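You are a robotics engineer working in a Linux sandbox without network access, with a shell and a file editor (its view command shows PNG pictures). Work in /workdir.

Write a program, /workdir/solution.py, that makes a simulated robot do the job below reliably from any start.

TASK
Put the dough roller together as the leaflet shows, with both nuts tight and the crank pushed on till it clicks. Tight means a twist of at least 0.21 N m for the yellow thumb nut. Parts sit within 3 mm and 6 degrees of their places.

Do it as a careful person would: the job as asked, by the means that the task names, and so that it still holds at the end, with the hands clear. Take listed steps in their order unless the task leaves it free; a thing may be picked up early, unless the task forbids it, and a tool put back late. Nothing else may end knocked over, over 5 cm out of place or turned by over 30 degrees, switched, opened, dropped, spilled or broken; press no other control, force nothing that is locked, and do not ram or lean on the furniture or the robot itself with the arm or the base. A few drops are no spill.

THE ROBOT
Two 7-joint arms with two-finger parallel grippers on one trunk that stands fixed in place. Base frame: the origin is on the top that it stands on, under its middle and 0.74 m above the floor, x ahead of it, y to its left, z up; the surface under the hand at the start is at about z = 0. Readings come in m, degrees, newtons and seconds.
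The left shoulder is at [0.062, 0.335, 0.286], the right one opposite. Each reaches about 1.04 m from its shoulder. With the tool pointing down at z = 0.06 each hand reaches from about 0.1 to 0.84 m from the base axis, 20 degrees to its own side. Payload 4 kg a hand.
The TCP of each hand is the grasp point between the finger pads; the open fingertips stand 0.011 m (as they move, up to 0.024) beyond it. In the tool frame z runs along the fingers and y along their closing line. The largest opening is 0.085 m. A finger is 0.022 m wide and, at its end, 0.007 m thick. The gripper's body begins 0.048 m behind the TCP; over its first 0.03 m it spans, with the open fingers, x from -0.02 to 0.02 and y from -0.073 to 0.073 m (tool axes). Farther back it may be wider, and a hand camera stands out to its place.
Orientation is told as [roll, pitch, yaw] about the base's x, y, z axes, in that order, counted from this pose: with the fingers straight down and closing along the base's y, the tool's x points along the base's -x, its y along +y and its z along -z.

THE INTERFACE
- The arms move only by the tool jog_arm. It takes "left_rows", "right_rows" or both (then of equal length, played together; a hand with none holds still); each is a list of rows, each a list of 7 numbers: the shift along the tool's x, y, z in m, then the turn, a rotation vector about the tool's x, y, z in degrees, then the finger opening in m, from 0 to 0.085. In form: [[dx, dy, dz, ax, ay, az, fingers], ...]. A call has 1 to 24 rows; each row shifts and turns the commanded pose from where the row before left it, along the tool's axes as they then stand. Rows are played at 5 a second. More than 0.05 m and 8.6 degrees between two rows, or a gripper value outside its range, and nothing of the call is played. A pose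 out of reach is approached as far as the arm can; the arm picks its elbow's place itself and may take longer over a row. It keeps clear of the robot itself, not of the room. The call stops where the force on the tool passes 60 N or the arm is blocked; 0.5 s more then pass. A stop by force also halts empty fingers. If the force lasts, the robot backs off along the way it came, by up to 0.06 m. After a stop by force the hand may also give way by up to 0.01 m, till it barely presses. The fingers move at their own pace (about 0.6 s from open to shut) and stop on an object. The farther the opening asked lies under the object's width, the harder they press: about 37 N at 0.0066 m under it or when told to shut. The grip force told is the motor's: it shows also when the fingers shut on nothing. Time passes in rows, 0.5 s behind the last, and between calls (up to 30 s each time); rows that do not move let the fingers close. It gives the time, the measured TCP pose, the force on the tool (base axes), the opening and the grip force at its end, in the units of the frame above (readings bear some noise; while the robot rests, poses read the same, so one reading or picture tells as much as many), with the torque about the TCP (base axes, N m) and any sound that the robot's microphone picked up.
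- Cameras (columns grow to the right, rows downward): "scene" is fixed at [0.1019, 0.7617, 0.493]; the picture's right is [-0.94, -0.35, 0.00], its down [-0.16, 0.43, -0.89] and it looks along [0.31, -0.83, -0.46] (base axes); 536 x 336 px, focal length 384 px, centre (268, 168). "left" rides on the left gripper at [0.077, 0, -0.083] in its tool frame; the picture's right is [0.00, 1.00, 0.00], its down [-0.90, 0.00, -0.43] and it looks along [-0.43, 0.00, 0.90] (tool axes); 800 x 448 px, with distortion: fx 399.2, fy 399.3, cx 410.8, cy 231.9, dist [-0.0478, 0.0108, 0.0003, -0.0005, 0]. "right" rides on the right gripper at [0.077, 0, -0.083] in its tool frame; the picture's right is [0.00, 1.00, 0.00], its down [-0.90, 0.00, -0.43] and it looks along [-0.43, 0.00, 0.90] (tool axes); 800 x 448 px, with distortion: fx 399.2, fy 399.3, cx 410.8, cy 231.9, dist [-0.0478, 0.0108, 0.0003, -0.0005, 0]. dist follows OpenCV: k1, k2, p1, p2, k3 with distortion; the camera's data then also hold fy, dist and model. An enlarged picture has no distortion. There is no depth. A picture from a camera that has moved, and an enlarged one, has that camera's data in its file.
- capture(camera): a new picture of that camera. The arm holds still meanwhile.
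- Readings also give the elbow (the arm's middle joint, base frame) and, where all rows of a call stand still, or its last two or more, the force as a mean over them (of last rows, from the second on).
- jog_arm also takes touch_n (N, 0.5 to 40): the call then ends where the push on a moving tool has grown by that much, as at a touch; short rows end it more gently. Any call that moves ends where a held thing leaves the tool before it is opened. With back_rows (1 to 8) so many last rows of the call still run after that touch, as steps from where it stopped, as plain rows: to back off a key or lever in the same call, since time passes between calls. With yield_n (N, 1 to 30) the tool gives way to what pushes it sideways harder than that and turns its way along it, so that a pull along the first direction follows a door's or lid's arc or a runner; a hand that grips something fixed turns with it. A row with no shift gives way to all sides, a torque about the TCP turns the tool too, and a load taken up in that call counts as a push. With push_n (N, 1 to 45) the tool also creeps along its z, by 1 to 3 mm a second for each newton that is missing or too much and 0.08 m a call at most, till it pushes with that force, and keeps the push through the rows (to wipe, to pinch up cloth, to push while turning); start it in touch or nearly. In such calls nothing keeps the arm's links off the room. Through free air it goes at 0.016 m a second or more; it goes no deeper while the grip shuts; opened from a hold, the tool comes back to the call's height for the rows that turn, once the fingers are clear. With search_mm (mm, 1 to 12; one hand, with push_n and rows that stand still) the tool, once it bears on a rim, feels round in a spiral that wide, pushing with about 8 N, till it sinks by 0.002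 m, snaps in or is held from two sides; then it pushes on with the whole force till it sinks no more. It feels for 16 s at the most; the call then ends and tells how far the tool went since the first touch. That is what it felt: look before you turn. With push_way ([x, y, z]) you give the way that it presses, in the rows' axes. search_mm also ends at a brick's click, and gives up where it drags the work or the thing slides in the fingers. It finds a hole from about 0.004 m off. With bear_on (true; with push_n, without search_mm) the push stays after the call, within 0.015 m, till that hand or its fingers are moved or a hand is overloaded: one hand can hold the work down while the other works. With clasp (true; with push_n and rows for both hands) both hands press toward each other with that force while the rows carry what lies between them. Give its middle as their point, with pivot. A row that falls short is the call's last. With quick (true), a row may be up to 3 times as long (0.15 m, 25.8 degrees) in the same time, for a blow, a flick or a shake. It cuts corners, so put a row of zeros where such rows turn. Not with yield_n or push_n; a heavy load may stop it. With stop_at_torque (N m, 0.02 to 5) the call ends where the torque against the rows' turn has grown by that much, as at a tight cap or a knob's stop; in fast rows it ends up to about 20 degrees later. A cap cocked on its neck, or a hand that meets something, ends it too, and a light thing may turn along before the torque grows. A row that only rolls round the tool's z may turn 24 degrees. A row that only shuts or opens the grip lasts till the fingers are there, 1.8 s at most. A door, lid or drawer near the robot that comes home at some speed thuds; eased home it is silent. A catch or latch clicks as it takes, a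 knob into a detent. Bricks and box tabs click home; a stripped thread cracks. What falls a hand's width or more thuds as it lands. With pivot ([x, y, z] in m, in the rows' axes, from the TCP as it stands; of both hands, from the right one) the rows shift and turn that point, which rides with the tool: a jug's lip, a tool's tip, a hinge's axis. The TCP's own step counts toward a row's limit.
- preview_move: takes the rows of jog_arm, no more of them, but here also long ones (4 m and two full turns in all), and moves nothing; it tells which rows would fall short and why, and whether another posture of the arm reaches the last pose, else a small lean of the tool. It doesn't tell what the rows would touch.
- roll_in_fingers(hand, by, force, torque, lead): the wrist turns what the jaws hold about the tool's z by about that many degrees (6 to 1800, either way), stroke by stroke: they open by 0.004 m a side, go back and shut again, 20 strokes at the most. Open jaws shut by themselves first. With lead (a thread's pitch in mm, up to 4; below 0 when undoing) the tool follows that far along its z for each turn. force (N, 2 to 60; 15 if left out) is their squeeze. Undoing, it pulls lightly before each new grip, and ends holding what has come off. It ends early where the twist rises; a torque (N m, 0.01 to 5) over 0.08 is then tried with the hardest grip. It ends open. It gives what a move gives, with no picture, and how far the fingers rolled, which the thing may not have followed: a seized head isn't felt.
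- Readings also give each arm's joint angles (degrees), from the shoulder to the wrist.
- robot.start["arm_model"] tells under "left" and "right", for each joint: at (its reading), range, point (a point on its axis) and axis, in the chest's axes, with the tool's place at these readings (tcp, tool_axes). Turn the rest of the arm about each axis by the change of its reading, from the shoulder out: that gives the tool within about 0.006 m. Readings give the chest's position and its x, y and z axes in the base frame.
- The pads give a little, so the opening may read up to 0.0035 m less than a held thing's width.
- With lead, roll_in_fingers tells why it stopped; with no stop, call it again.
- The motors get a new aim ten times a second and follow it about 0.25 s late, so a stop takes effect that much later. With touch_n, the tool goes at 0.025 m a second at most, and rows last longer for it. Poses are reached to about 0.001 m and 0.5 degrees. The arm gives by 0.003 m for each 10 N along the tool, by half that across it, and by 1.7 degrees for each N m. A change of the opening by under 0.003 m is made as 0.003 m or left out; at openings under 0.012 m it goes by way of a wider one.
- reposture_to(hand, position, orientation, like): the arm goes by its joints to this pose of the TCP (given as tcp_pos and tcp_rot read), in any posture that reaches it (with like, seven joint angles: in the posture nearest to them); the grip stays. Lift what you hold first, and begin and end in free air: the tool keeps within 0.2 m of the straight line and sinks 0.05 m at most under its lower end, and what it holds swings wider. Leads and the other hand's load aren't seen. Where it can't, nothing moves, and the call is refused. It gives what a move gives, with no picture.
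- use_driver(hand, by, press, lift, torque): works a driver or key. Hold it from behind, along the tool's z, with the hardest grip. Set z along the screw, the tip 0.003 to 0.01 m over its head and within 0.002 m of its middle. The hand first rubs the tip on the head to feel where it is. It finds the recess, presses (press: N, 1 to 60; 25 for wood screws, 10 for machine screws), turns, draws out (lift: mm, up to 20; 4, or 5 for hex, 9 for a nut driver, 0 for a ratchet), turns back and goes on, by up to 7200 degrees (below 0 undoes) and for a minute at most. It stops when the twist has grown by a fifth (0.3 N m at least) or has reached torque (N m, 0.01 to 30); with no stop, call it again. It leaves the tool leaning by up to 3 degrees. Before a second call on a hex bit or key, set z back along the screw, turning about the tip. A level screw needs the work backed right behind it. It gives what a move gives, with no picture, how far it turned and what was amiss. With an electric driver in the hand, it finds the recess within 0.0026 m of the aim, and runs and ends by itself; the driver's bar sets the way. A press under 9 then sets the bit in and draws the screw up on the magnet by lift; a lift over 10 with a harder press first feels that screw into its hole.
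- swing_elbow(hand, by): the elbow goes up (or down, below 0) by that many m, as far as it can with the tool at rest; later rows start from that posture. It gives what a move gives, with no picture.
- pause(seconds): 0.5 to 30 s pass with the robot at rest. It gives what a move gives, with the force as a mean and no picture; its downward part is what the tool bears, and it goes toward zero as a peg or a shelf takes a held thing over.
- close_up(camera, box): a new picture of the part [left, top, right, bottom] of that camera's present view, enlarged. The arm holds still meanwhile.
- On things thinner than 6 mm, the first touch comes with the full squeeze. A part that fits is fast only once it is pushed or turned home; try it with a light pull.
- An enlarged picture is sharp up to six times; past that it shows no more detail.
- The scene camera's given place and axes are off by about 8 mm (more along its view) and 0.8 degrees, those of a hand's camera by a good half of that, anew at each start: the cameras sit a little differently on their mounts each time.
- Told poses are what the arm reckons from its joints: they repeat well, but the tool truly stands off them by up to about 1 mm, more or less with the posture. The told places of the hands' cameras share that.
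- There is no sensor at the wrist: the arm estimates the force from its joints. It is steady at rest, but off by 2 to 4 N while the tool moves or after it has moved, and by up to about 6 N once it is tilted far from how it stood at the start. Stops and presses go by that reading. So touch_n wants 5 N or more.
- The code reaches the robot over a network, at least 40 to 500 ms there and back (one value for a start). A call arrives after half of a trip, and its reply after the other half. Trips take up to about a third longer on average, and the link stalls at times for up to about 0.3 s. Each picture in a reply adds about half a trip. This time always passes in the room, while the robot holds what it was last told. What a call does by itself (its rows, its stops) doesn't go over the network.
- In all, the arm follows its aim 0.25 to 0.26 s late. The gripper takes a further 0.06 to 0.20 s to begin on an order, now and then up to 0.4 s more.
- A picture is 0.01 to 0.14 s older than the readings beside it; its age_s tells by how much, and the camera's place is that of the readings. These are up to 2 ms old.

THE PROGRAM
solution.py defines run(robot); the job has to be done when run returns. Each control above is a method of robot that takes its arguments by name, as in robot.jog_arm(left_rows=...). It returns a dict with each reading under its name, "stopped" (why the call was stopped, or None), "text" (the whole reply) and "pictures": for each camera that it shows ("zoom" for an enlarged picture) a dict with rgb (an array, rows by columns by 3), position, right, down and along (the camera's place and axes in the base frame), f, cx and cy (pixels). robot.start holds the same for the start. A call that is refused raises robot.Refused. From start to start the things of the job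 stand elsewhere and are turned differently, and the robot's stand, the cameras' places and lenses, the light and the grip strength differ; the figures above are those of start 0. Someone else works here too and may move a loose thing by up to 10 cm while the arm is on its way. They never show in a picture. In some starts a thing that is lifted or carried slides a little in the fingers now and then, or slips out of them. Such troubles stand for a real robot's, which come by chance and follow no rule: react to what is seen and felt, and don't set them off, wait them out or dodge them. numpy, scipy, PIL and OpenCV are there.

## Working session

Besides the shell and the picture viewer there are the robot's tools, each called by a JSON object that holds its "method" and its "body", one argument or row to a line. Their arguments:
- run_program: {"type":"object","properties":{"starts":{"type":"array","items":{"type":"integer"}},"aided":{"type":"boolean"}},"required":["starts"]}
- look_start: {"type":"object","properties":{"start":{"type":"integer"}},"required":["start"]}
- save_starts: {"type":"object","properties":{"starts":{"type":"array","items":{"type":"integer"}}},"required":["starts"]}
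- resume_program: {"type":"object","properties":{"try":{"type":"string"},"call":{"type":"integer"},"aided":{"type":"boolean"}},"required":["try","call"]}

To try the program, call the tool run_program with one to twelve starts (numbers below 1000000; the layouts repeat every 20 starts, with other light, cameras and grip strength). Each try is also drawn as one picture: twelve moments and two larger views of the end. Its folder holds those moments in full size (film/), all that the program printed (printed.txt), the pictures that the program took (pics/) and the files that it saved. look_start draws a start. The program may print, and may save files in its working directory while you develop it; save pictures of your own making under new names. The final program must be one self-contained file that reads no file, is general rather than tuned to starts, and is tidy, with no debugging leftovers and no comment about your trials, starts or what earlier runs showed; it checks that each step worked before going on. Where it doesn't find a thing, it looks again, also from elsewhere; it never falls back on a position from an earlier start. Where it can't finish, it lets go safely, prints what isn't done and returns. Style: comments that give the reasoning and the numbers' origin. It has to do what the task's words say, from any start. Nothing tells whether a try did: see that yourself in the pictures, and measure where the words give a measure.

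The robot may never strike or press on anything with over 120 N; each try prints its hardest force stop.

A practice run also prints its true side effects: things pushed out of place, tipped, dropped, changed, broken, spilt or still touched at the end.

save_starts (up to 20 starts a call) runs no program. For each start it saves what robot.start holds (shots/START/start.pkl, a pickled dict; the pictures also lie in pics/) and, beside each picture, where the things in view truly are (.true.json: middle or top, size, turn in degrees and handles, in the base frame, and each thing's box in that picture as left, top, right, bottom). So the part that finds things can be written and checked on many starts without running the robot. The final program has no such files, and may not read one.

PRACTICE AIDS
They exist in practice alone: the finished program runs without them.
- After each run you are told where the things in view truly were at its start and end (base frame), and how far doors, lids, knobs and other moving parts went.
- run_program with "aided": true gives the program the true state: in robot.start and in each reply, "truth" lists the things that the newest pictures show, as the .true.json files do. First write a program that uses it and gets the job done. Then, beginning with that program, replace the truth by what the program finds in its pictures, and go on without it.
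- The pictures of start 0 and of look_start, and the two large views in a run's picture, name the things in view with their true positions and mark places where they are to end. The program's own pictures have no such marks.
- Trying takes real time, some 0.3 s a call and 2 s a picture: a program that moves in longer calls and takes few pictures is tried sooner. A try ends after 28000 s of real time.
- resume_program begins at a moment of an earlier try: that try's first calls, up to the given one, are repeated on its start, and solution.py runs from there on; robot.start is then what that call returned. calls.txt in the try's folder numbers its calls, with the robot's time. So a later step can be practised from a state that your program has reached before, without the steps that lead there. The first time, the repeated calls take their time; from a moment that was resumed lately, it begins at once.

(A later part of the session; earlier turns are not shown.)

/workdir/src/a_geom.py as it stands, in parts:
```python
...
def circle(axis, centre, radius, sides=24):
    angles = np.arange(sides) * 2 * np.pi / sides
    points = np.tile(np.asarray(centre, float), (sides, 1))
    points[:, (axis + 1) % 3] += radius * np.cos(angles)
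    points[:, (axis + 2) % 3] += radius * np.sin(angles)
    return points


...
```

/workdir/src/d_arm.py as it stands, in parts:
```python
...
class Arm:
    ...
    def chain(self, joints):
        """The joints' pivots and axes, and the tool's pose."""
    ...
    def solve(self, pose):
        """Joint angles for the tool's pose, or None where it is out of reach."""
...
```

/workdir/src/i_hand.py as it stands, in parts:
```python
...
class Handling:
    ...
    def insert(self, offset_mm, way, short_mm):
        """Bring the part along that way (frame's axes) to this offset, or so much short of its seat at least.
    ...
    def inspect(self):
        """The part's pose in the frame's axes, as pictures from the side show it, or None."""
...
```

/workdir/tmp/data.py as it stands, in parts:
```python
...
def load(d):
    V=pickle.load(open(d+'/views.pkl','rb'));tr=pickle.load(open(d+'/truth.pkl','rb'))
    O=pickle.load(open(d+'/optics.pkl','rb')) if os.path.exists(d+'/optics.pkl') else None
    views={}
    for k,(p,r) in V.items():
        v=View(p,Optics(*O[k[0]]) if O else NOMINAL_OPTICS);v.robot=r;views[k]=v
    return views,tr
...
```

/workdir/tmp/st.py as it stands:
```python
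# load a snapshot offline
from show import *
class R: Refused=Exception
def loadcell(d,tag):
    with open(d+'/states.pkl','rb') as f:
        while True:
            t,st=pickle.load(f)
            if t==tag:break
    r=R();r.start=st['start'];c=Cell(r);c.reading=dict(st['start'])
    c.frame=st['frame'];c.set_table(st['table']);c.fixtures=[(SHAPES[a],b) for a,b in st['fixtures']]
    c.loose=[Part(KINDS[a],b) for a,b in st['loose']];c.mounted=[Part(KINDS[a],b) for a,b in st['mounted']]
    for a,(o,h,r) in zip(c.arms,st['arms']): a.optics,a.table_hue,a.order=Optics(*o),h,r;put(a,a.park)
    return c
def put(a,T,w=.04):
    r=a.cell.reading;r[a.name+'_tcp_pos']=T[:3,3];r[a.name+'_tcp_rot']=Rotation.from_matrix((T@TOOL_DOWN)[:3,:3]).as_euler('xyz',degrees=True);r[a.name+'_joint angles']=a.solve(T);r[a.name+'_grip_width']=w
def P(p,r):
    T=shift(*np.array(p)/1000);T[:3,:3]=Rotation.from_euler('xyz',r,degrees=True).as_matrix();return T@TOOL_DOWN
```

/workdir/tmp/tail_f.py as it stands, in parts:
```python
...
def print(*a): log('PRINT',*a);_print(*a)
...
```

View /workdir/runs/022_start107/film.png

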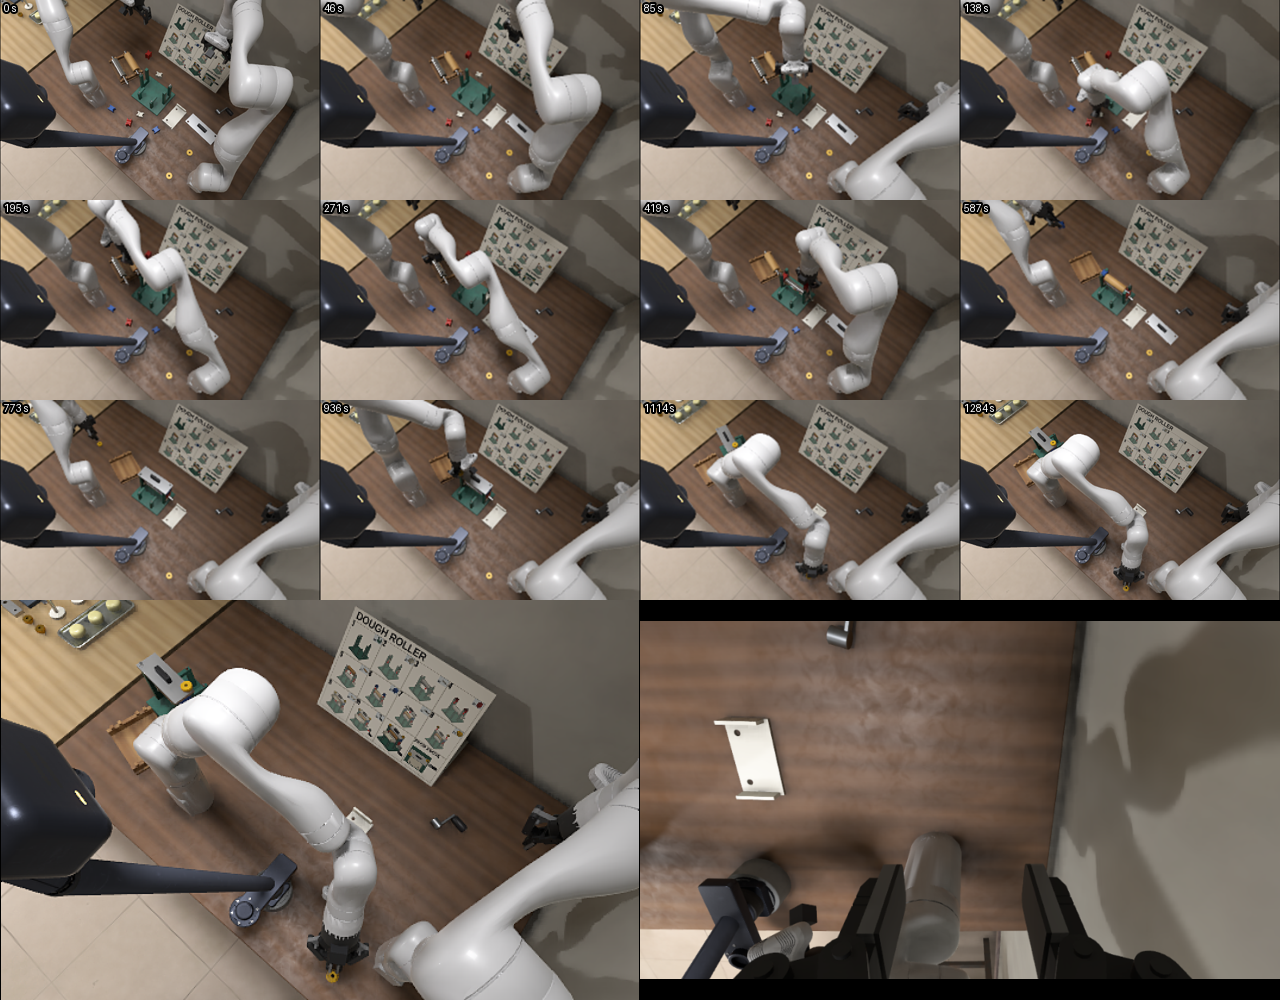

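```bash
cd /workdir && ls runs/022_start107 runs/022_start107/pics | head -30; wc runs/022_start107/calls.txt; sed -n '1,5p' runs/022_start107/calls.txt | cut -c1-250; cat runs/022_start107/printed.txt | cut -c1-200 | head -3
```

```text
runs/022_start107:
calls.txt
film
film.png
pics
printed.txt
solution.py

runs/022_start107/pics:
000_left.json
000_left.png
000_right.json
000_right.png
000_scene.json
000_scene.png
009_left.json
009_left.png
013_left.json
013_left.png
018_right.json
018_right.png
022_right.json
022_right.png
027_right.json
027_right.png
031_zoom.json
031_zoom.png
035_zoom.json
035_zoom.png
039_zoom.json
  492  1968 10013 runs/022_start107/calls.txt
1 1.5 s jog_arm
2 3.1 s jog_arm
3 11.6 s reposture_to
4 19.9 s reposture_to
5 22.3 s reposture_to
Trouble: the left hand stopped short: None.
Trouble: the left hand stopped short: None.
Trouble: the left hand stopped short: stopped in row 2 (left hand): the force on the tool passed its limit at 66 N (the readings are from after the stop); the commanded pose is now the measured one.
```

```bash
cd /workdir && awk '$2>760 && $2<1130' runs/022_start107/calls.txt | tr '\n' ';' | sed 's/ s / /g; s/jog_arm/j/g; s/reposture_to/REP/g'; ls runs/022_start107/pics | grep png | tail -22 | tr '\n' ' '
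```

```text
361 760.6 REP;362 762.6 pause;363 762.8 close_up;364 764.2 j;365 767.5 j;366 769.1 j;367 771.0 j;368 773.0 pause;369 773.2 capture;370 775.2 j;371 781.8 REP;372 783.8 pause;373 784.1 capture;374 785.2 j;375 787.7 j;376 789.6 pause;377 789.9 capture;378 791.7 j;379 793.8 j;380 795.7 pause;381 796.0 close_up;382 797.7 j;383 802.1 REP;384 804.0 pause;385 804.3 close_up;386 804.8 capture;387 805.9 j;388 807.7 j;389 809.6 pause;390 809.9 close_up;391 810.4 capture;392 811.5 j;393 812.4 j;394 813.3 j;395 814.3 j;396 816.0 j;397 875.8 roll_in_fingers;398 935.9 roll_in_fingers;399 1004.6 roll_in_fingers;400 1016.8 roll_in_fingers;401 1028.4 roll_in_fingers;402 1030.1 j;403 1036.6 REP;404 1038.7 pause;405 1038.9 close_up;406 1052.0 j;407 1057.8 REP;408 1059.8 pause;409 1060.1 capture;410 1061.3 j;411 1064.0 j;412 1066.0 pause;413 1066.3 capture;414 1068.1 j;415 1070.3 j;416 1072.3 pause;417 1072.5 close_up;418 1080.4 REP;419 1082.4 pause;420 1082.7 close_up;421 1084.0 j;422 1085.0 j;423 1086.0 j;424 1087.9 pause;425 1089.3 j;426 1090.6 j;427 1091.8 j;428 1093.8 pause;429 1101.1 REP;430 1103.1 pause;431 1103.4 close_up;432 1104.7 j;433 1108.0 j;434 1109.5 j;435 1111.5 j;436 1113.5 pause;437 1113.8 capture;438 1123.3 j;439 1124.2 j;440 1126.2 pause;441 1126.5 capture;442 1127.7 j;422_left.png 426_left.png 430_zoom.png 434_zoom.png 435_left.png 439_zoom.png 440_left.png 458_zoom.png 463_left.png 467_left.png 471_zoom.png 474_zoom.png 485_zoom.png 491_left.png 496_left.png 500_left.png 504_zoom.png 507_zoom.png 515_zoom.png 522_left.png 540_left.png 544_left.png 
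```

```bash
cd /workdir && cat tmp/show.py | head -40; python3 - <<'E'
import json,glob
for f in sorted(glob.glob('runs/022_start107/pics/*.json'))[-20:]:
    j=json.load(open(f));print(f[-14:],[round(x,3) for x in j['position']],[round(x,2) for x in j['along']],j.get('time'))
E
ls runs/022_start107/film
```

```text
# show.py rundir cols n1 n2 ... | -list
from dev import *
KINDS={k.name:k for k in KIT}
SHAPES={k.name:k.shape for k in KIT};SHAPES.update(frame=FRAME,mast=MAST,leaflet=LEAFLET,rest=ROLLER_REST)
def records(d,name='fits.pkl'):
    out=[]
    with open(d+'/'+name,'rb') as f:
        while True:
            try: out.append(pickle.load(f))
            except EOFError: return out
def mkview(r):
    p=dict(r['picture']);p['rgb']=cv2.imdecode(p['jpg'],1);v=View(p);v.pose,v.f,v.table_hue,v.robot=r['pose'],r['f'],r['hue'],r['robot'].astype(float)
    v.screens=[(SHAPES[a],b) for a,b in r['screens']];return v
def overlay(rs,scale=1):
    im=None
    for i,r in enumerate(rs):
        v=mkview(r)
        if im is not None: v.rgb=im[:,:,::-1].astype(np.float32)
        im=draw(v,[(SHAPES[a],b) for a,b in r['bodies'] if v.faces(SHAPES[a],b) or a=='frame'],1,col=(0,255,255) if r['tag']=='frame' else (255,0,255))
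    cv2.putText(im,str(rs[0]['n']),(3,18),0,.7,(0,255,0),2)
    return cv2.resize(im,None,fx=scale,fy=scale,interpolation=cv2.INTER_AREA) if scale!=1 else im
if __name__=='__main__':
    R=records(sys.argv[1]);cols=int(sys.argv[2]);ims=[]
    for n in sys.argv[3:]:
        rs=[r for r in R if r['n']==int(n)];last={r['tag']:r for r in rs}
        ims.append(overlay(list(last.values())))
    sheet(ims,cols)
/430_zoom.json [0.397, 0.579, 0.191] [-0.43, 0.0, -0.9] None
/434_zoom.json [0.265, 0.108, 0.305] [-0.0, 0.43, -0.9] None
/435_left.json [0.265, 0.108, 0.305] [-0.0, 0.43, -0.9] None
/439_zoom.json [0.264, 0.106, 0.284] [-0.0, 0.45, -0.89] None
/440_left.json [0.264, 0.106, 0.284] [-0.0, 0.45, -0.89] None
/458_zoom.json [0.171, 0.346, 0.322] [0.38, -0.66, -0.64] None
/463_left.json [0.079, -0.163, 0.16] [-0.56, -0.32, -0.76] None
/467_left.json [0.075, -0.157, 0.09] [-0.53, -0.37, -0.76] None
/471_zoom.json [0.076, -0.157, 0.169] [-0.54, -0.37, -0.76] None
/474_zoom.json [0.237, 0.63, 0.162] [0.56, -0.32, -0.76] None
/485_zoom.json [0.075, -0.158, 0.159] [-0.54, -0.37, -0.76] None
/491_left.json [0.078, -0.155, 0.151] [-0.58, -0.39, -0.71] None
/496_left.json [0.075, -0.157, 0.164] [-0.54, -0.37, -0.76] None
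/500_left.json [0.072, -0.157, 0.093] [-0.53, -0.38, -0.76] None
/504_zoom.json [0.073, -0.155, 0.173] [-0.53, -0.38, -0.76] None
/507_zoom.json [0.24, 0.629, 0.161] [0.58, -0.34, -0.74] None
/515_zoom.json [0.072, -0.157, 0.171] [-0.55, -0.39, -0.74] None
/522_left.json [0.079, -0.153, 0.172] [-0.6, -0.42, -0.68] None
/540_left.json [0.052, -0.165, 0.134] [-0.7, -0.44, -0.56] None
/544_left.json [0.054, -0.166, 0.064] [-0.7, -0.43, -0.56] None
00_0s.png
01_46s.png
02_85s.png
03_138s.png
04_195s.png
05_271s.png
06_419s.png
07_587s.png
08_773s.png
09_936s.png
10_1114s.png
11_1284s.png
```

```bash
cd /workdir && python3 - <<'E'
import cv2,numpy as np
ims=[cv2.resize(cv2.imread(f'runs/022_start107/pics/{n}.png'),(500,280)) for n in ('458_zoom','463_left','471_zoom','474_zoom','485_zoom','507_zoom')]
cv2.imwrite('tmp/a.png',np.vstack([np.hstack(ims[:3]),np.hstack(ims[3:])]))
E
```

```text
(no output)
```

View /workdir/tmp/a.png

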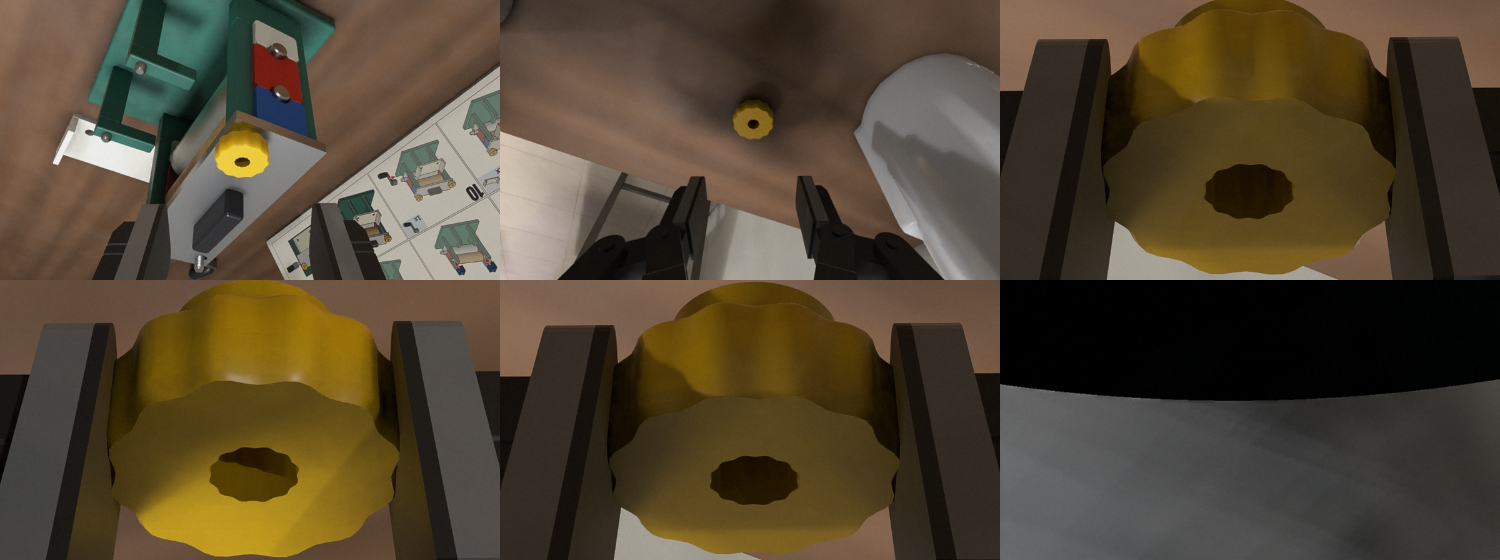

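```bash
cd /workdir && cat tmp/dev.py | head -30; ls -d runs/*107* runs/*start7 runs/*start27 runs/*start47 2>/dev/null; ls shots | tr '\n' ' '; grep -m3 ' rep ' runs/020_start101/log.txt | cut -c1-250; grep -c ' rep ' runs/*/log.txt | tail -12
```

```text
import sys,glob,pickle,json,os
for _f in sorted(glob.glob('/workdir/src/*.py')):exec(compile(open(_f).read(),_f,'exec'))
np.set_printoptions(precision=3,suppress=True,linewidth=200)
def loadpic(f): return list(pickle.load(open(f,'rb'))['pictures'].values())[0]
def draw(v,bodies,scale=1,crop=None,col=(255,0,255)):
    im=np.clip(v.rgb,0,255).astype(np.uint8)[:,:,::-1]
    P=[]
    for sh,T in bodies:
        p,n=outline(v,sh,T,600)
        if len(p):P.append(v.project(apply(T,p)))
    P=np.vstack(P) if P else np.zeros((0,2))
    o=np.zeros(2)
    if crop and len(P):
        c=(P.min(0)+P.max(0))/2;r=(P.max(0)-P.min(0)).max()*.65;scale=crop/2/r;o=c-r
        im=cv2.warpAffine(im,np.array([[scale,0,-o[0]*scale],[0,scale,-o[1]*scale]]),(crop,crop),flags=cv2.INTER_CUBIC)
    else: im=cv2.warpAffine(im,np.array([[scale,0,0],[0,scale,0.]]),(int(im.shape[1]*scale),int(im.shape[0]*scale)))
    for q in (P-o)*scale: cv2.circle(im,(int(q[0]*8),int(q[1]*8)),7,col,-1,cv2.LINE_AA,3)
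    return im
def sheet(ims,c,out='/workdir/tmp/a.png'):
    H=max(i.shape[0] for i in ims);W=max(i.shape[1] for i in ims)
    o=[np.pad(i,((0,H-i.shape[0]),(0,W-i.shape[1]),(0,0))) for i in ims]
    while len(o)%c:o.append(np.zeros((H,W,3),np.uint8))
    m=np.vstack([np.hstack(o[i:i+c]) for i in range(0,len(o),c)])
    if m.shape[1]>1900: m=cv2.resize(m,None,fx=1900/m.shape[1],fy=1900/m.shape[1],interpolation=cv2.INTER_AREA)
    cv2.imwrite(out,m)
def dimfit(make,dims,groups,free,reaches=(6,4,3,2.5,2.5),camslack=None,verbose=True):
    """groups: list of [views,pose,slack]; each group has own pose. dims dict; free names"""
    dims=dict(dims)
    for reach in reaches:
        sh=make(**dims);shs={k:make(**{**dims,k:dims[k]+.1}) for k in free}
runs/010_start27
runs/022_start107
0 1 10 11 12 13 14 15 16 17 18 19 2 3 4 5 6 7 8 9   #3 t11 rep r   [ 299.9 -329.7  400.6] [ -0.3   0.  180. ] F [ 1.  -1.6 -0.1] M [0.29 0.13 0.05] w 85.0 0.0 
  #4 t19 rep l   [300.  330.2 400. ] [  0.1   0.  179.9] F [-0.3 -0.5  0.8] M [-0.01 -0.11  0.03] w 85.0 0.1 
  #5 t21 rep l   [366.3 249.5 442.1] [ -0.2  25.4 179.9] F [0.8 0.1 0.3] M [-0.03  0.12 -0.09] w 85.0 0.1 
runs/015_start12/log.txt:0
runs/016_start12/log.txt:1
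runs/017_start12/log.txt:84
runs/018_start12/log.txt:6
runs/019_start12/log.txt:24
runs/020_start100/log.txt:47
runs/020_start101/log.txt:83
runs/020_start102/log.txt:81
runs/020_start103/log.txt:88
runs/021_start104/log.txt:504
runs/021_start105/log.txt:141
runs/021_start106/log.txt:157
```

```bash
cd /workdir && cat > tmp/t30.py <<'E'
from st import *
import re
out=[]
for d in ['runs/020_start101','runs/020_start102','runs/020_start103','runs/021_start105','runs/021_start106','runs/021_start104']:
    c=loadcell(d,'s0');last={};tprev=None;prevrep=False
    times={int(l.split()[0]):float(l.split()[1]) for l in open(d+'/calls.txt')}
    for l in open(d+'/log.txt'):
        m=re.match(r"  #(\d+) t\d+ (\w+) ([lr]) .*?\[([-\d. ]+)\] \[([-\d. ]+)\] F",l)
        if not m: continue
        n=int(m[1]);T=P([float(x) for x in m[4].split()],[float(x) for x in m[5].split()]);a=c.arms[m[3]=='r']
        if m[2]=='rep' and m[3] in last and n in times and n-1 in times:
            j0,j1=a.solve(last[m[3]]),a.solve(T)
            if j0 is not None and j1 is not None:
                ps=np.array([a.chain(j)[2][:3,3] for j in np.linspace(j0,j1,21)])
                u=ps[-1]-ps[0];L=np.linalg.norm(u);s=np.clip((ps-ps[0])@u/max(L*L,1e-9),0,1);dev=np.linalg.norm(ps-ps[0]-s[:,None]*u,axis=1).max()
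                sink=min(ps[0,2],ps[-1,2])-ps[:,2].min()
                out.append((times[n]-times[n-1],np.abs(j1-j0).max(),np.abs(j1-j0)[:6].max(),np.linalg.norm(np.diff(ps,axis=0),axis=1).sum(),dev,sink,d[-3:],n,np.abs(j1-j0)))
        last[m[3]]=T
A=np.array([o[:6] for o in out])
import itertools
print(len(A))
for o in sorted(out,key=lambda o:-o[4])[:14]: print(np.round(o[:6],2),o[6],o[7],o[8].round())
print()
for o in sorted(out,key=lambda o:-o[5])[:5]: print(np.round(o[:6],2),o[6],o[7],o[8].round())
im=np.full((500,900,3),255,np.uint8)
for t,dj,_,_,dev,sink in A: cv2.circle(im,(int(dj*3),int(500-t*25)),3,(0,0,255) if dev>.2 else (0,160,0) if dev>.1 else (255,0,0),-1)
cv2.imwrite('tmp/a.png',im)
E
python3 tmp/t30.py
```

```text
1039
[  1.9  128.94 128.94   1.04   0.31   0.  ] 105 432 [ 97.  26.   0.  36.  35. 129.  48.]
[  2.   105.39 105.39   1.14   0.29   0.  ] 105 565 [105.  64.   0.  59.   3.  19.  18.]
[ 6.3  97.03 97.03  1.05  0.26  0.  ] 102 101 [97. 65.  0. 59. 20.  8. 58.]
[  0.3  102.62 102.62   1.05   0.26   0.  ] 105 511 [103.  57.   0.  29.   5.  42.  12.]
[ 5.4  95.2  95.2   1.03  0.25  0.  ] 101 292 [95. 62.  0. 52. 20. 13. 49.]
[  7.8  126.46 110.23   0.95   0.24   0.  ] 102 375 [110.  44.   0.   1.  20.  46. 126.]
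[  0.2  108.58 108.33   0.94   0.23   0.  ] 105 444 [108.  51.   0.  22.   0.  28. 109.]
[  6.2  119.51 119.51   0.9    0.23   0.  ] 101 52 [120.  41.   0.   2.   0.  43.  60.]
[ 0.3  95.36 95.36  0.96  0.23  0.  ] 105 845 [95. 64.  0. 48.  0. 15. 13.]
[  8.8  155.08 111.25   0.91   0.22   0.  ] 105 166 [111.  30.   0.  12.  25.  58. 155.]
[  6.6  111.85 106.11   0.92   0.22   0.  ] 101 192 [106.  42.   0.  12.  23.  29. 112.]
[  7.5  134.23 109.71   0.91   0.22   0.  ] 102 387 [110.  37.   0.   6.  17.  37. 134.]
[  2.   107.78 107.78   0.98   0.22   0.  ] 105 523 [108.  33.   0.  59.  15.  16.  64.]
[  8.7  151.09  96.49   0.93   0.22   0.  ] 106 294 [ 96.  54.   0.  11.  44.  23. 151.]

[ 0.3  99.92 99.92  0.64  0.22  0.09] 106 529 [ 32.   6.   0.  11. 100.  86.  17.]
[  1.5  109.06 109.06   0.46   0.19   0.05] 104 804 [ 12.  17.   0.  23.  92. 109.  69.]
[  1.9  101.2  101.2    0.5    0.11   0.05] 105 421 [ 42.   1.   0.  41.  49. 101.  91.]
[  1.9  109.38 109.38   0.41   0.18   0.03] 104 815 [ 19.  22.   0.  25.  82. 109.  65.]
[ 3.3  47.39 47.39  0.11  0.03  0.02] 102 115 [43.  6.  0.  6. 47. 14.  6.]
```

View /workdir/tmp/a.png

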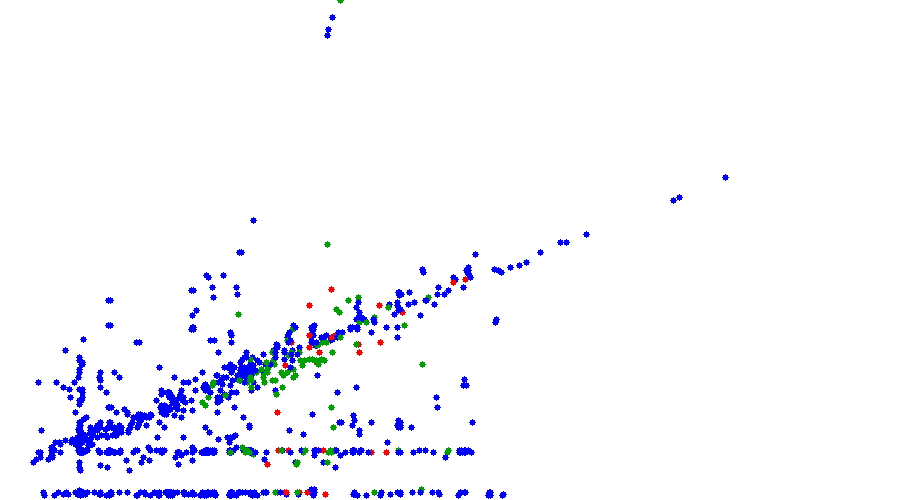

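```bash
cd /workdir && for d in 104 105 106; do echo == $d; tmp/lg runs/021_start$d 150 | grep -v -e 'fit ' -e notice -e TRUTH -e 'SNAP' | awk '/no clear way|REFUSED/{ if(!(prev ~ /no clear way|REFUSED|PRINT/) && n<7){print p2; print prev; print; n++} } {p2=prev; prev=$0}'; done
```

```text
== 104
PRINT Trouble: the right hand stopped short: stopped in row 6 (right hand): the held thing left the tool; the commanded pose is now the measured one.
 #95 t234 jog r 2 [150.2 268.4 96.2] [-0.2 -30.3 70.9] F [0.9 -0.1 0.3] w 8.1 0.0 
PRINT Trouble: no clear way for the right hand.
PRINT Trouble: no clear way for the right hand.
STEP 1 white block
PRINT Trouble: no clear way for the right hand.
STEP 2 red block
PLAN red block left 0.8 [569.07 360.09 21.4 ] rank 0 tilt 0 slide 0.0 0.3s
PRINT Trouble: no clear way for the right hand.
 #376 t974 jog l 7 [314.9 593.8 112. ] [0.4 -45.1 -31.6] F [-1.2 2.2 0.2] w 36.0 32.9 
 #379 t978 jog l 3 [315.2 594.7 179.7] [-0.2 -44.8 -31.6] F [-0.6 2.9 -0.2] w 36.0 32.7 
REFUSED reposture_to it found no way there; nothing moved
 #482 t1216 jog l 7 [317.9 593.7 107.5] [-0.4 -45.2 -30.8] F [-0.1 3.2 0.1] w 36.0 32.7 
 #485 t1220 jog l 3 [317.3 593.3 180.4] [-0.4 -45.2 -30.8] F [-1.2 2.7 -0.9] w 36.0 33.2 
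REFUSED reposture_to it found no way there; nothing moved
 #588 t1458 jog l 7 [322. 591.9 110.8] [-0.1 -29.8 -31.1] F [-0.4 3.1 0.4] w 36.0 32.7 
 #591 t1462 jog l 3 [322.5 591. 180.3] [-0.1 -29.8 -31.1] F [-0.2 2.8 -0.4] w 36.0 32.4 
REFUSED reposture_to it found no way there; nothing moved
 #694 t1700 jog l 7 [319.1 594.4 116.2] [0.1 -30.1 -31.2] F [-1. 2.7 0.4] w 36.0 32.7 
 #697 t1704 jog l 3 [319.3 593.4 180.3] [0.1 -30.1 -31.2] F [0.1 1.6 0.2] w 36.0 33.0 
REFUSED reposture_to it found no way there; nothing moved
== 105
PLAN white block left 3.9 [70.09 -192.13 13.3 ] rank 0 tilt 20 slide 0.024 0.3s
 #139 t314 jog l 2 [249.9 178.3 145.6] [0. -6.3 134.8] F [-2.6 0.3 -0.9] w 43.9 0.0 
PRINT Trouble: no clear way for the left hand.
 #283 t627 jog l 7 [462.9 71.6 116.3] [0.1 -30. -92.8] F [-3. 0.7 1.5] w 36.1 37.1 
 #286 t632 jog l 6 [463.3 71.4 259.8] [0.1 -30. -92.8] F [-2.1 3.8 2.6] w 36.1 37.2 
REFUSED reposture_to it found no way there; nothing moved
 #307 t668 jog l 7 [464.5 65.5 110.7] [-0.3 -29.7 -91.8] F [-1.1 0.4 0.4] w 36.1 37.2 
 #310 t673 jog l 6 [463.4 66.7 260.4] [0.1 -29.7 -92. ] F [-0.4 0.9 -0.5] w 36.1 36.9 
REFUSED reposture_to it found no way there; nothing moved
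 #331 t716 jog r 2 [464.4 67.2 31.2] [0.1 -30.1 -91.8] F [1.6 1.3 -0.3] w 36.1 36.5 
 #332 t719 jog r 7 [465.3 67.8 111.4] [-0.3 -29.9 -91.5] F [1.8 -0.2 -0.9] w 36.1 36.8 
PRINT Trouble: no clear way for the right hand.
 #352 t754 jog r 2 [466.2 71. 35.9] [0.1 -30. -92.1] F [1.8 -1.6 0.5] w 36.1 37.2 
 #353 t756 jog r 7 [465.6 71. 116. ] [0. -30. -92.1] F [2.4 0.2 -1.7] w 36.1 36.8 
PRINT Trouble: no clear way for the right hand.
 #373 t792 jog r 2 [465.7 62.5 32.3] [0. -14.8 -91.5] F [0.7 -0.9 0.8] w 35.7 36.4 
 #374 t794 jog r 7 [465.6 63.2 113.6] [-0.3 -15.2 -91.3] F [0.3 -0.5 -2. ] w 35.7 36.1 
PRINT Trouble: no clear way for the right hand.
 #394 t828 jog r 2 [466.7 65.8 39.1] [0.4 -15. -91.1] F [1.9 -0.4 0.5] w 36.1 36.5 
 #395 t831 jog r 7 [466.2 64.6 119.7] [0. -15. -91.5] F [1.4 0.6 -2. ] w 36.1 36.3 
PRINT Trouble: no clear way for the right hand.
== 106
 #50 t132 rep l [300.3 470.2 400.4] [0.1 0. -179.8] F [1.9 0. -1.8] w 85.3 0.0 
 #51 t134 jog r 2 [300.2 -339.7 400.1] [-0.1 0. 179.9] F [1.9 1.1 -0.4] w 44.1 0.0 
PRINT Trouble: no clear way for the right hand.
 #453 t992 jog r 7 [213.2 -160.3 111.3] [0.7 -44.9 127.7] F [0.7 -3.1 0. ] w 36.0 41.8 
 #456 t997 jog r 6 [213.1 -160.5 261. ] [0.4 -45. 127.6] F [0.6 -2.7 2.4] w 36.0 41.8 
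REFUSED reposture_to it found no way there; nothing moved
 #477 t1034 jog r 7 [210.2 -156.5 106.9] [0.1 -45. 127.7] F [1. -2.5 0.5] w 36.0 42.1 
 #480 t1038 jog r 3 [210.1 -156.2 180.3] [0.1 -45. 127.8] F [1.1 -2.4 2.2] w 36.0 41.8 
REFUSED reposture_to it found no way there; nothing moved
 #501 t1073 jog r 7 [213.6 -160.7 111.7] [0.3 -44.9 128.2] F [0.3 -2.6 1.5] w 36.0 42.0 
 #504 t1078 jog r 6 [212.8 -160.6 260.4] [0.3 -44.9 128.3] F [1. -2.3 1. ] w 36.0 41.3 
REFUSED reposture_to it found no way there; nothing moved
```

```bash
cd /workdir && cat tmp/ed.py && python3 - <<'E'
import sys;sys.path.insert(0,'tmp')
from ed import *
import inspect
print(inspect.signature(sub),inspect.signature(between))
E
cat src/e_find.py
```

```text
def sub(f,a,b,n=1):
    f='/workdir/'+f;s=open(f).read(); assert a in s,(f,a); open(f,'w').write(s.replace(a,b,n))
def between(f,a,b,new):
    f='/workdir/'+f;s=open(f).read();i=s.index(a);j=s.index(b,i) if b else len(s);open(f,'w').write(s[:i]+new+s[j:])
(f, a, b, n=1) (f, a, b, new)


# ---------------------------------------------------------------- finding things by colour and outline

def hues(rgb):
    """Red and blue against green, as logarithms: shade cancels out, and a colour cast only shifts them."""
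    logs = np.log(rgb + 8)
    return logs[..., [0, 2]] - logs[..., 1:2]


def table_hue(views):
    """The brown table fills most of the upper half of a picture from above."""
    return np.median(np.vstack([hues(view.rgb[60:280:3, 100:700:3]).reshape(-1, 2) for view in views]), axis=0)


def colour_masks(view):
    """Which pixels have each shade. The limits lie in the gaps between the materials' hues, taken from the table's."""
    red, blue = np.moveaxis(hues(view.rgb) - view.table_hue, -1, 0)
    masks = {'green': (red < -0.32) & (blue < 0.22), 'blue': (blue > 0.3) & (red < -0.05),
             'red': (red > 0.28) & (blue > -0.35), 'yellow': (blue < -0.14) & (red + 0.45 * blue < -0.19),
             'table': (np.abs(red) < 0.12) & (np.abs(red + blue) < 0.09)}
    masks['yellow'] &= ~masks['green']
    masks['wood'] = (red + blue < -0.13) & (blue < -0.1) & ~masks['yellow'] & ~masks['green']
    masks['white'] = masks['steel'] = masks['dark'] = (red < -0.11) & (red > -0.32) & (blue > -0.06) & (blue < 0.3)
    return masks


def blobs(mask):
    """(area, middle pixel, mask) of each patch, the largest first."""
    mask = cv2.morphologyEx(mask.astype(np.uint8), cv2.MORPH_OPEN, np.ones((3, 3), np.uint8))
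    mask = cv2.morphologyEx(mask, cv2.MORPH_CLOSE, np.ones((5, 5), np.uint8))
    _, labels, stats, middles = cv2.connectedComponentsWithStats(mask)
    for label in 1 + np.argsort(-stats[1:, cv2.CC_STAT_AREA]):
        yield stats[label, cv2.CC_STAT_AREA], middles[label], labels == label


class Stencil:
    """A shape's silhouette and a thin ring round it, drawn coarsely, to be laid over a colour mask."""

    def __init__(self, view, shape, pose, scale, shades):
        polygons = list(view.polygons(shape, pose))
        self.corner = np.floor(np.min([polygon.min(0) for polygon, _ in polygons], axis=0) * scale) - 4
        size = (np.max([polygon.max(0) for polygon, _ in polygons], axis=0) * scale - self.corner + 5).astype(int)
        whole = filled([polygon * scale - self.corner for polygon, _ in polygons], size)
        self.inner = filled([polygon * scale - self.corner for polygon, shade in polygons if shade in shades], size)
        self.ring = cv2.dilate(whole, np.ones((7, 7), np.uint8)) - cv2.dilate(whole, np.ones((3, 3), np.uint8))


class Evidence:
    """Where one picture shows a shade, where it shows something else, and where it is blind."""

    def __init__(self, view, shade, screens):
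        if view.masks is None:
            view.masks, view.robot_mask = colour_masks(view), view.paint_robot(0.002)
        view.screens = screens
        self.shades = {other for other, mask in view.masks.items() if mask is view.masks[shade]}
        # The shade counts even over a known thing, unless that thing may have the same shade.
        covered, alike = (cv2.dilate(mask, np.ones((5, 5), np.uint8)) | view.robot_mask > 0
                          for mask in view.paint(screens, self.shades | {''}))
        self.view, self.mask = view, view.masks[shade] & ~alike
        blind = covered & ~self.mask
        self.layers = np.dstack([self.mask, ~blind]).astype(np.float32)

    def shows(self, shape, pose, share=0.33):
        """Whether that share of the shape or more would be in sight there."""
        return self.view.faces(shape, pose) and self.overlap(shape, [pose], 0)[0][1] > share

    def overlap(self, shape, poses, reach):
        """Each pose slid level, by up to reach pixels, to where its silhouette covers the shade best: a list of
        (intersection over union, share in sight, pose)."""
        view = self.view
        depth = apply(inv(view.pose) @ poses[0], shape.middle)[2]
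        # Some 50 cells across the shape are enough, and quick.
        scale = min(1.0, 25 * depth / (view.f * shape.radius))
        small = cv2.resize(self.layers, None, fx=scale, fy=scale, interpolation=cv2.INTER_AREA)
        reach, results = int(reach * scale), []
        for pose in poses:
            stencil = Stencil(view, shape, pose, scale, self.shades)
            cut = np.array([[1, 0, reach - stencil.corner[0]], [0, 1, reach - stencil.corner[1]]], np.float32)
            window = cv2.warpAffine(small, cut, np.add(stencil.inner.shape[::-1], 2 * reach), flags=cv2.INTER_NEAREST)
            hit, seen, spilt = (cv2.matchTemplate(np.ascontiguousarray(window[..., layer]), kernel.astype(np.float32), cv2.TM_CCORR)
                                for layer, kernel in ((0, stencil.inner), (1, stencil.inner), (0, stencil.ring)))
            area = max(float(stencil.inner.sum()), 1.0)
            # Hidden stretches count a little against a place, or a speck at the picture's rim would do.
            score = hit / (seen + 2 * spilt + 0.2 * (area - seen))
            row, column = np.unravel_index(score.argmax(), score.shape)
            middle = apply(pose, shape.middle)
            moved = view.on_level(view.project(middle) + np.array([column - reach, row - reach]) / scale, middle[2])
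            results.append((score[row, column], seen[row, column] / area, shift(*(moved - middle)) @ pose))
        return results


# score (0..1) is for colour and outline together, sharpness for the outline alone.
Sighting = collections.namedtuple('Sighting', 'score sharpness kind pose')


def judged(evidences, kind, pose, reach_mm, slack=spread(5, 0, 0, 8)):
    """The pose fitted to all pictures that show its place."""
    shape = kind.shape
    evidences = [each for each in evidences if each.shows(shape, pose)]
    if not evidences:
        return Sighting(0.0, 0.0, kind, pose)
    pose, sharpness = fit([each.view for each in evidences], shape, pose, slack, reach_mm, 150)
    overlaps, seen = np.array([each.overlap(shape, [pose], 0)[0][:2] for each in evidences]).T
    return Sighting(np.average(overlaps, weights=seen ** 2 + 1e-6) * np.sqrt(sharpness * seen.max()), sharpness, kind, pose)


def best_of(sightings):
    return max(sightings, key=lambda sighting: sighting.score)


def confirms(sighting):
    """Whether a part is where it is expected. Steel mirrors its surroundings, so a clear outline will do."""
    return sighting.score > 0.25 or sighting.sharpness > 0.55


def rejudged(evidences, kind, pose):
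    """The best sighting about a pose. A fit may settle on a neighbouring edge, so it is begun from all round."""
    middle = shift(*apply(pose, kind.shape.middle))
    # From afar the feed table and the steel roller look much the same either way round.
    poses = [pose] + [middle @ turn(z=180) @ inv(middle) @ pose] * (kind in (FEED, STEEL))
    best = best_of(judged(evidences, kind, pose, 6) for pose in poses)
    if best.score < 0.68:
        nudges = [shift(*turn(z=heading(pose) + angle)[:3, 0] * 0.006) for angle in range(0, 360, 90)]
        best = best_of([best] + [judged(evidences, kind, nudge @ pose, 4) for nudge in nudges for pose in poses])
    return best


def guesses(evidence, kind, rests, pixel, reach):
    """The likelier ways for a part of this kind to lie at that pixel."""
    trials = []
    for rest in rests:
        middle = apply(rest, kind.shape.middle)
        spot = evidence.view.on_level(pixel, middle[2])
        poses = [shift(*spot[:2]) @ turn(z=yaw) @ shift(*-middle[:2]) @ rest for yaw in kind.headings(rest)]
        found = sorted(evidence.overlap(kind.shape, poses, reach), key=lambda result: -result[0])
        trials += found[:4 if rest is kind.rests[0] else 2]
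    least = max(0.3, max(overlap for overlap, _, _ in trials) - 0.15)
    found = [judged([evidence], kind, pose, 3 + 40 * kind.shape.radius) for overlap, _, pose in trials if overlap > least]
    least = max([0.2] + [0.7 * sighting.score for sighting in found])
    return [sighting for sighting in found if sighting.score > least]


def sightings(views, screens, kind, rests, wanted):
    """What the pictures show of this kind, beside the screens and at the places that wanted(point) allows."""
    evidences, single = [Evidence(view, kind.shade, screens) for view in views], []
    for evidence in evidences:
        for area, pixel, _ in itertools.takewhile(lambda blob: blob[0] > 40, blobs(evidence.mask)):
            view = evidence.view
            spot = view.on_level(pixel, 0.015)
            size = view.f * kind.shape.radius / max(apply(inv(view.pose), spot)[2], 0.05)
            # A silhouette covers from an eighth to most of the circle round its shape; patches may run together.
            if 0.2 < area / size ** 2 < 12 and wanted(spot):
                single += guesses(evidence, kind, rests, pixel, max(0.5 * size, np.sqrt(area) - size))
    # A second picture settles what one leaves open, such as a roller's height or a corner taken for a block.
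    tried = []
    for sighting in sorted(single, key=lambda sighting: -sighting.score):
        if not any(kind.same(sighting.pose, pose, 0.005, 10) for pose in tried):
            tried.append(sighting.pose)
    found = [judged(evidences, kind, pose, 3) for pose in tried]
    return [each for each in found if each.score > 0.25 and wanted(apply(each.pose, kind.shape.middle))]


def find_frame(view, shape=FRAME):
    """The frame is the largest green thing; shape includes what has been mounted on it."""
    evidence = Evidence(view, 'green', [])
    for area, pixel, _ in blobs(evidence.mask):
        if area > 3000:
            poses = [shift(*view.on_level(pixel, 0.03)[:2]) @ turn(z=yaw) for yaw in range(0, 360, 10)]
            for _ in range(2):
                poses = [pose for _, _, pose in sorted(evidence.overlap(shape, poses, 40), key=lambda r: -r[0])[:6]]
            pose, quality = max((fit([view], shape, pose, spread(10, 6, 0.6, 5), 12) for pose in poses), key=lambda r: r[1])
            return levelled(pose) if quality > 0.45 else None
        break
    return None


def find_leaflet(view):
    """The leaflet is the large pale patch beyond the parts; its lower edge tells where it stands."""
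    mask = colour_masks(view)['white'] & (view.paint_robot(0.008) == 0)
    for area, _, patch in blobs(mask):
        if area < 4000:
            break
        columns = np.flatnonzero(patch.any(0))
        lowest = patch.shape[0] - 1 - patch[::-1, columns].argmax(0)
        edge = view.on_level(np.column_stack([columns, lowest]), 0.003)[:, :2]
        # The longest straight stretch of the patch's near rim, tried for every degree of heading.
        best = None
        for yaw in range(-30, 31):
            local = edge @ turn(z=yaw)[:2, :2]
            on_line = local[np.abs(local[:, 0] - np.percentile(local[:, 0], 5)) < 0.004]
            if best is None or len(on_line) > len(best[1]):
                best = yaw, on_line
        yaw, line = best
        if abs(np.ptp(line[:, 1]) - 2 * LEAFLET.half[1]) < 0.02:
            pose = turn(z=yaw) @ shift(line[:, 0].mean(), (line[:, 1].min() + line[:, 1].max()) / 2, 0.003)
            return pose @ turn(y=LEAFLET_LEAN)
    return None


def table_limits(views):
    """(lowest, highest) x and y of the table's top, as far as the pictures show it."""
    xs, ys = np.arange(-0.2, 0.9, 0.005), np.arange(-0.9, 0.9, 0.005)
    grid = np.stack(np.meshgrid(xs, ys, [0.0], indexing='ij'), -1)[:, :, 0]
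    brown = np.zeros(grid.shape[:2], bool)
    for view in views:
        pixels = view.project(grid)
        mask = colour_masks(view)['table'] & (view.paint_robot(0.002) == 0)
        brown |= view.inside(pixels) & (view.sample(mask.astype(np.float32), pixels) > 0.5)
    # Opening with a 35 mm square drops specks and stripes of like colour; the table is the largest patch left.
    _, _, top = next(blobs(cv2.morphologyEx(brown.astype(np.uint8), cv2.MORPH_OPEN, np.ones((7, 7), np.uint8))))
    rows, columns = xs[top.sum(1) > 30], ys[top.sum(0) > 30]
    return np.array([[rows[0], columns[0]], [rows[-1], columns[-1]]])
```

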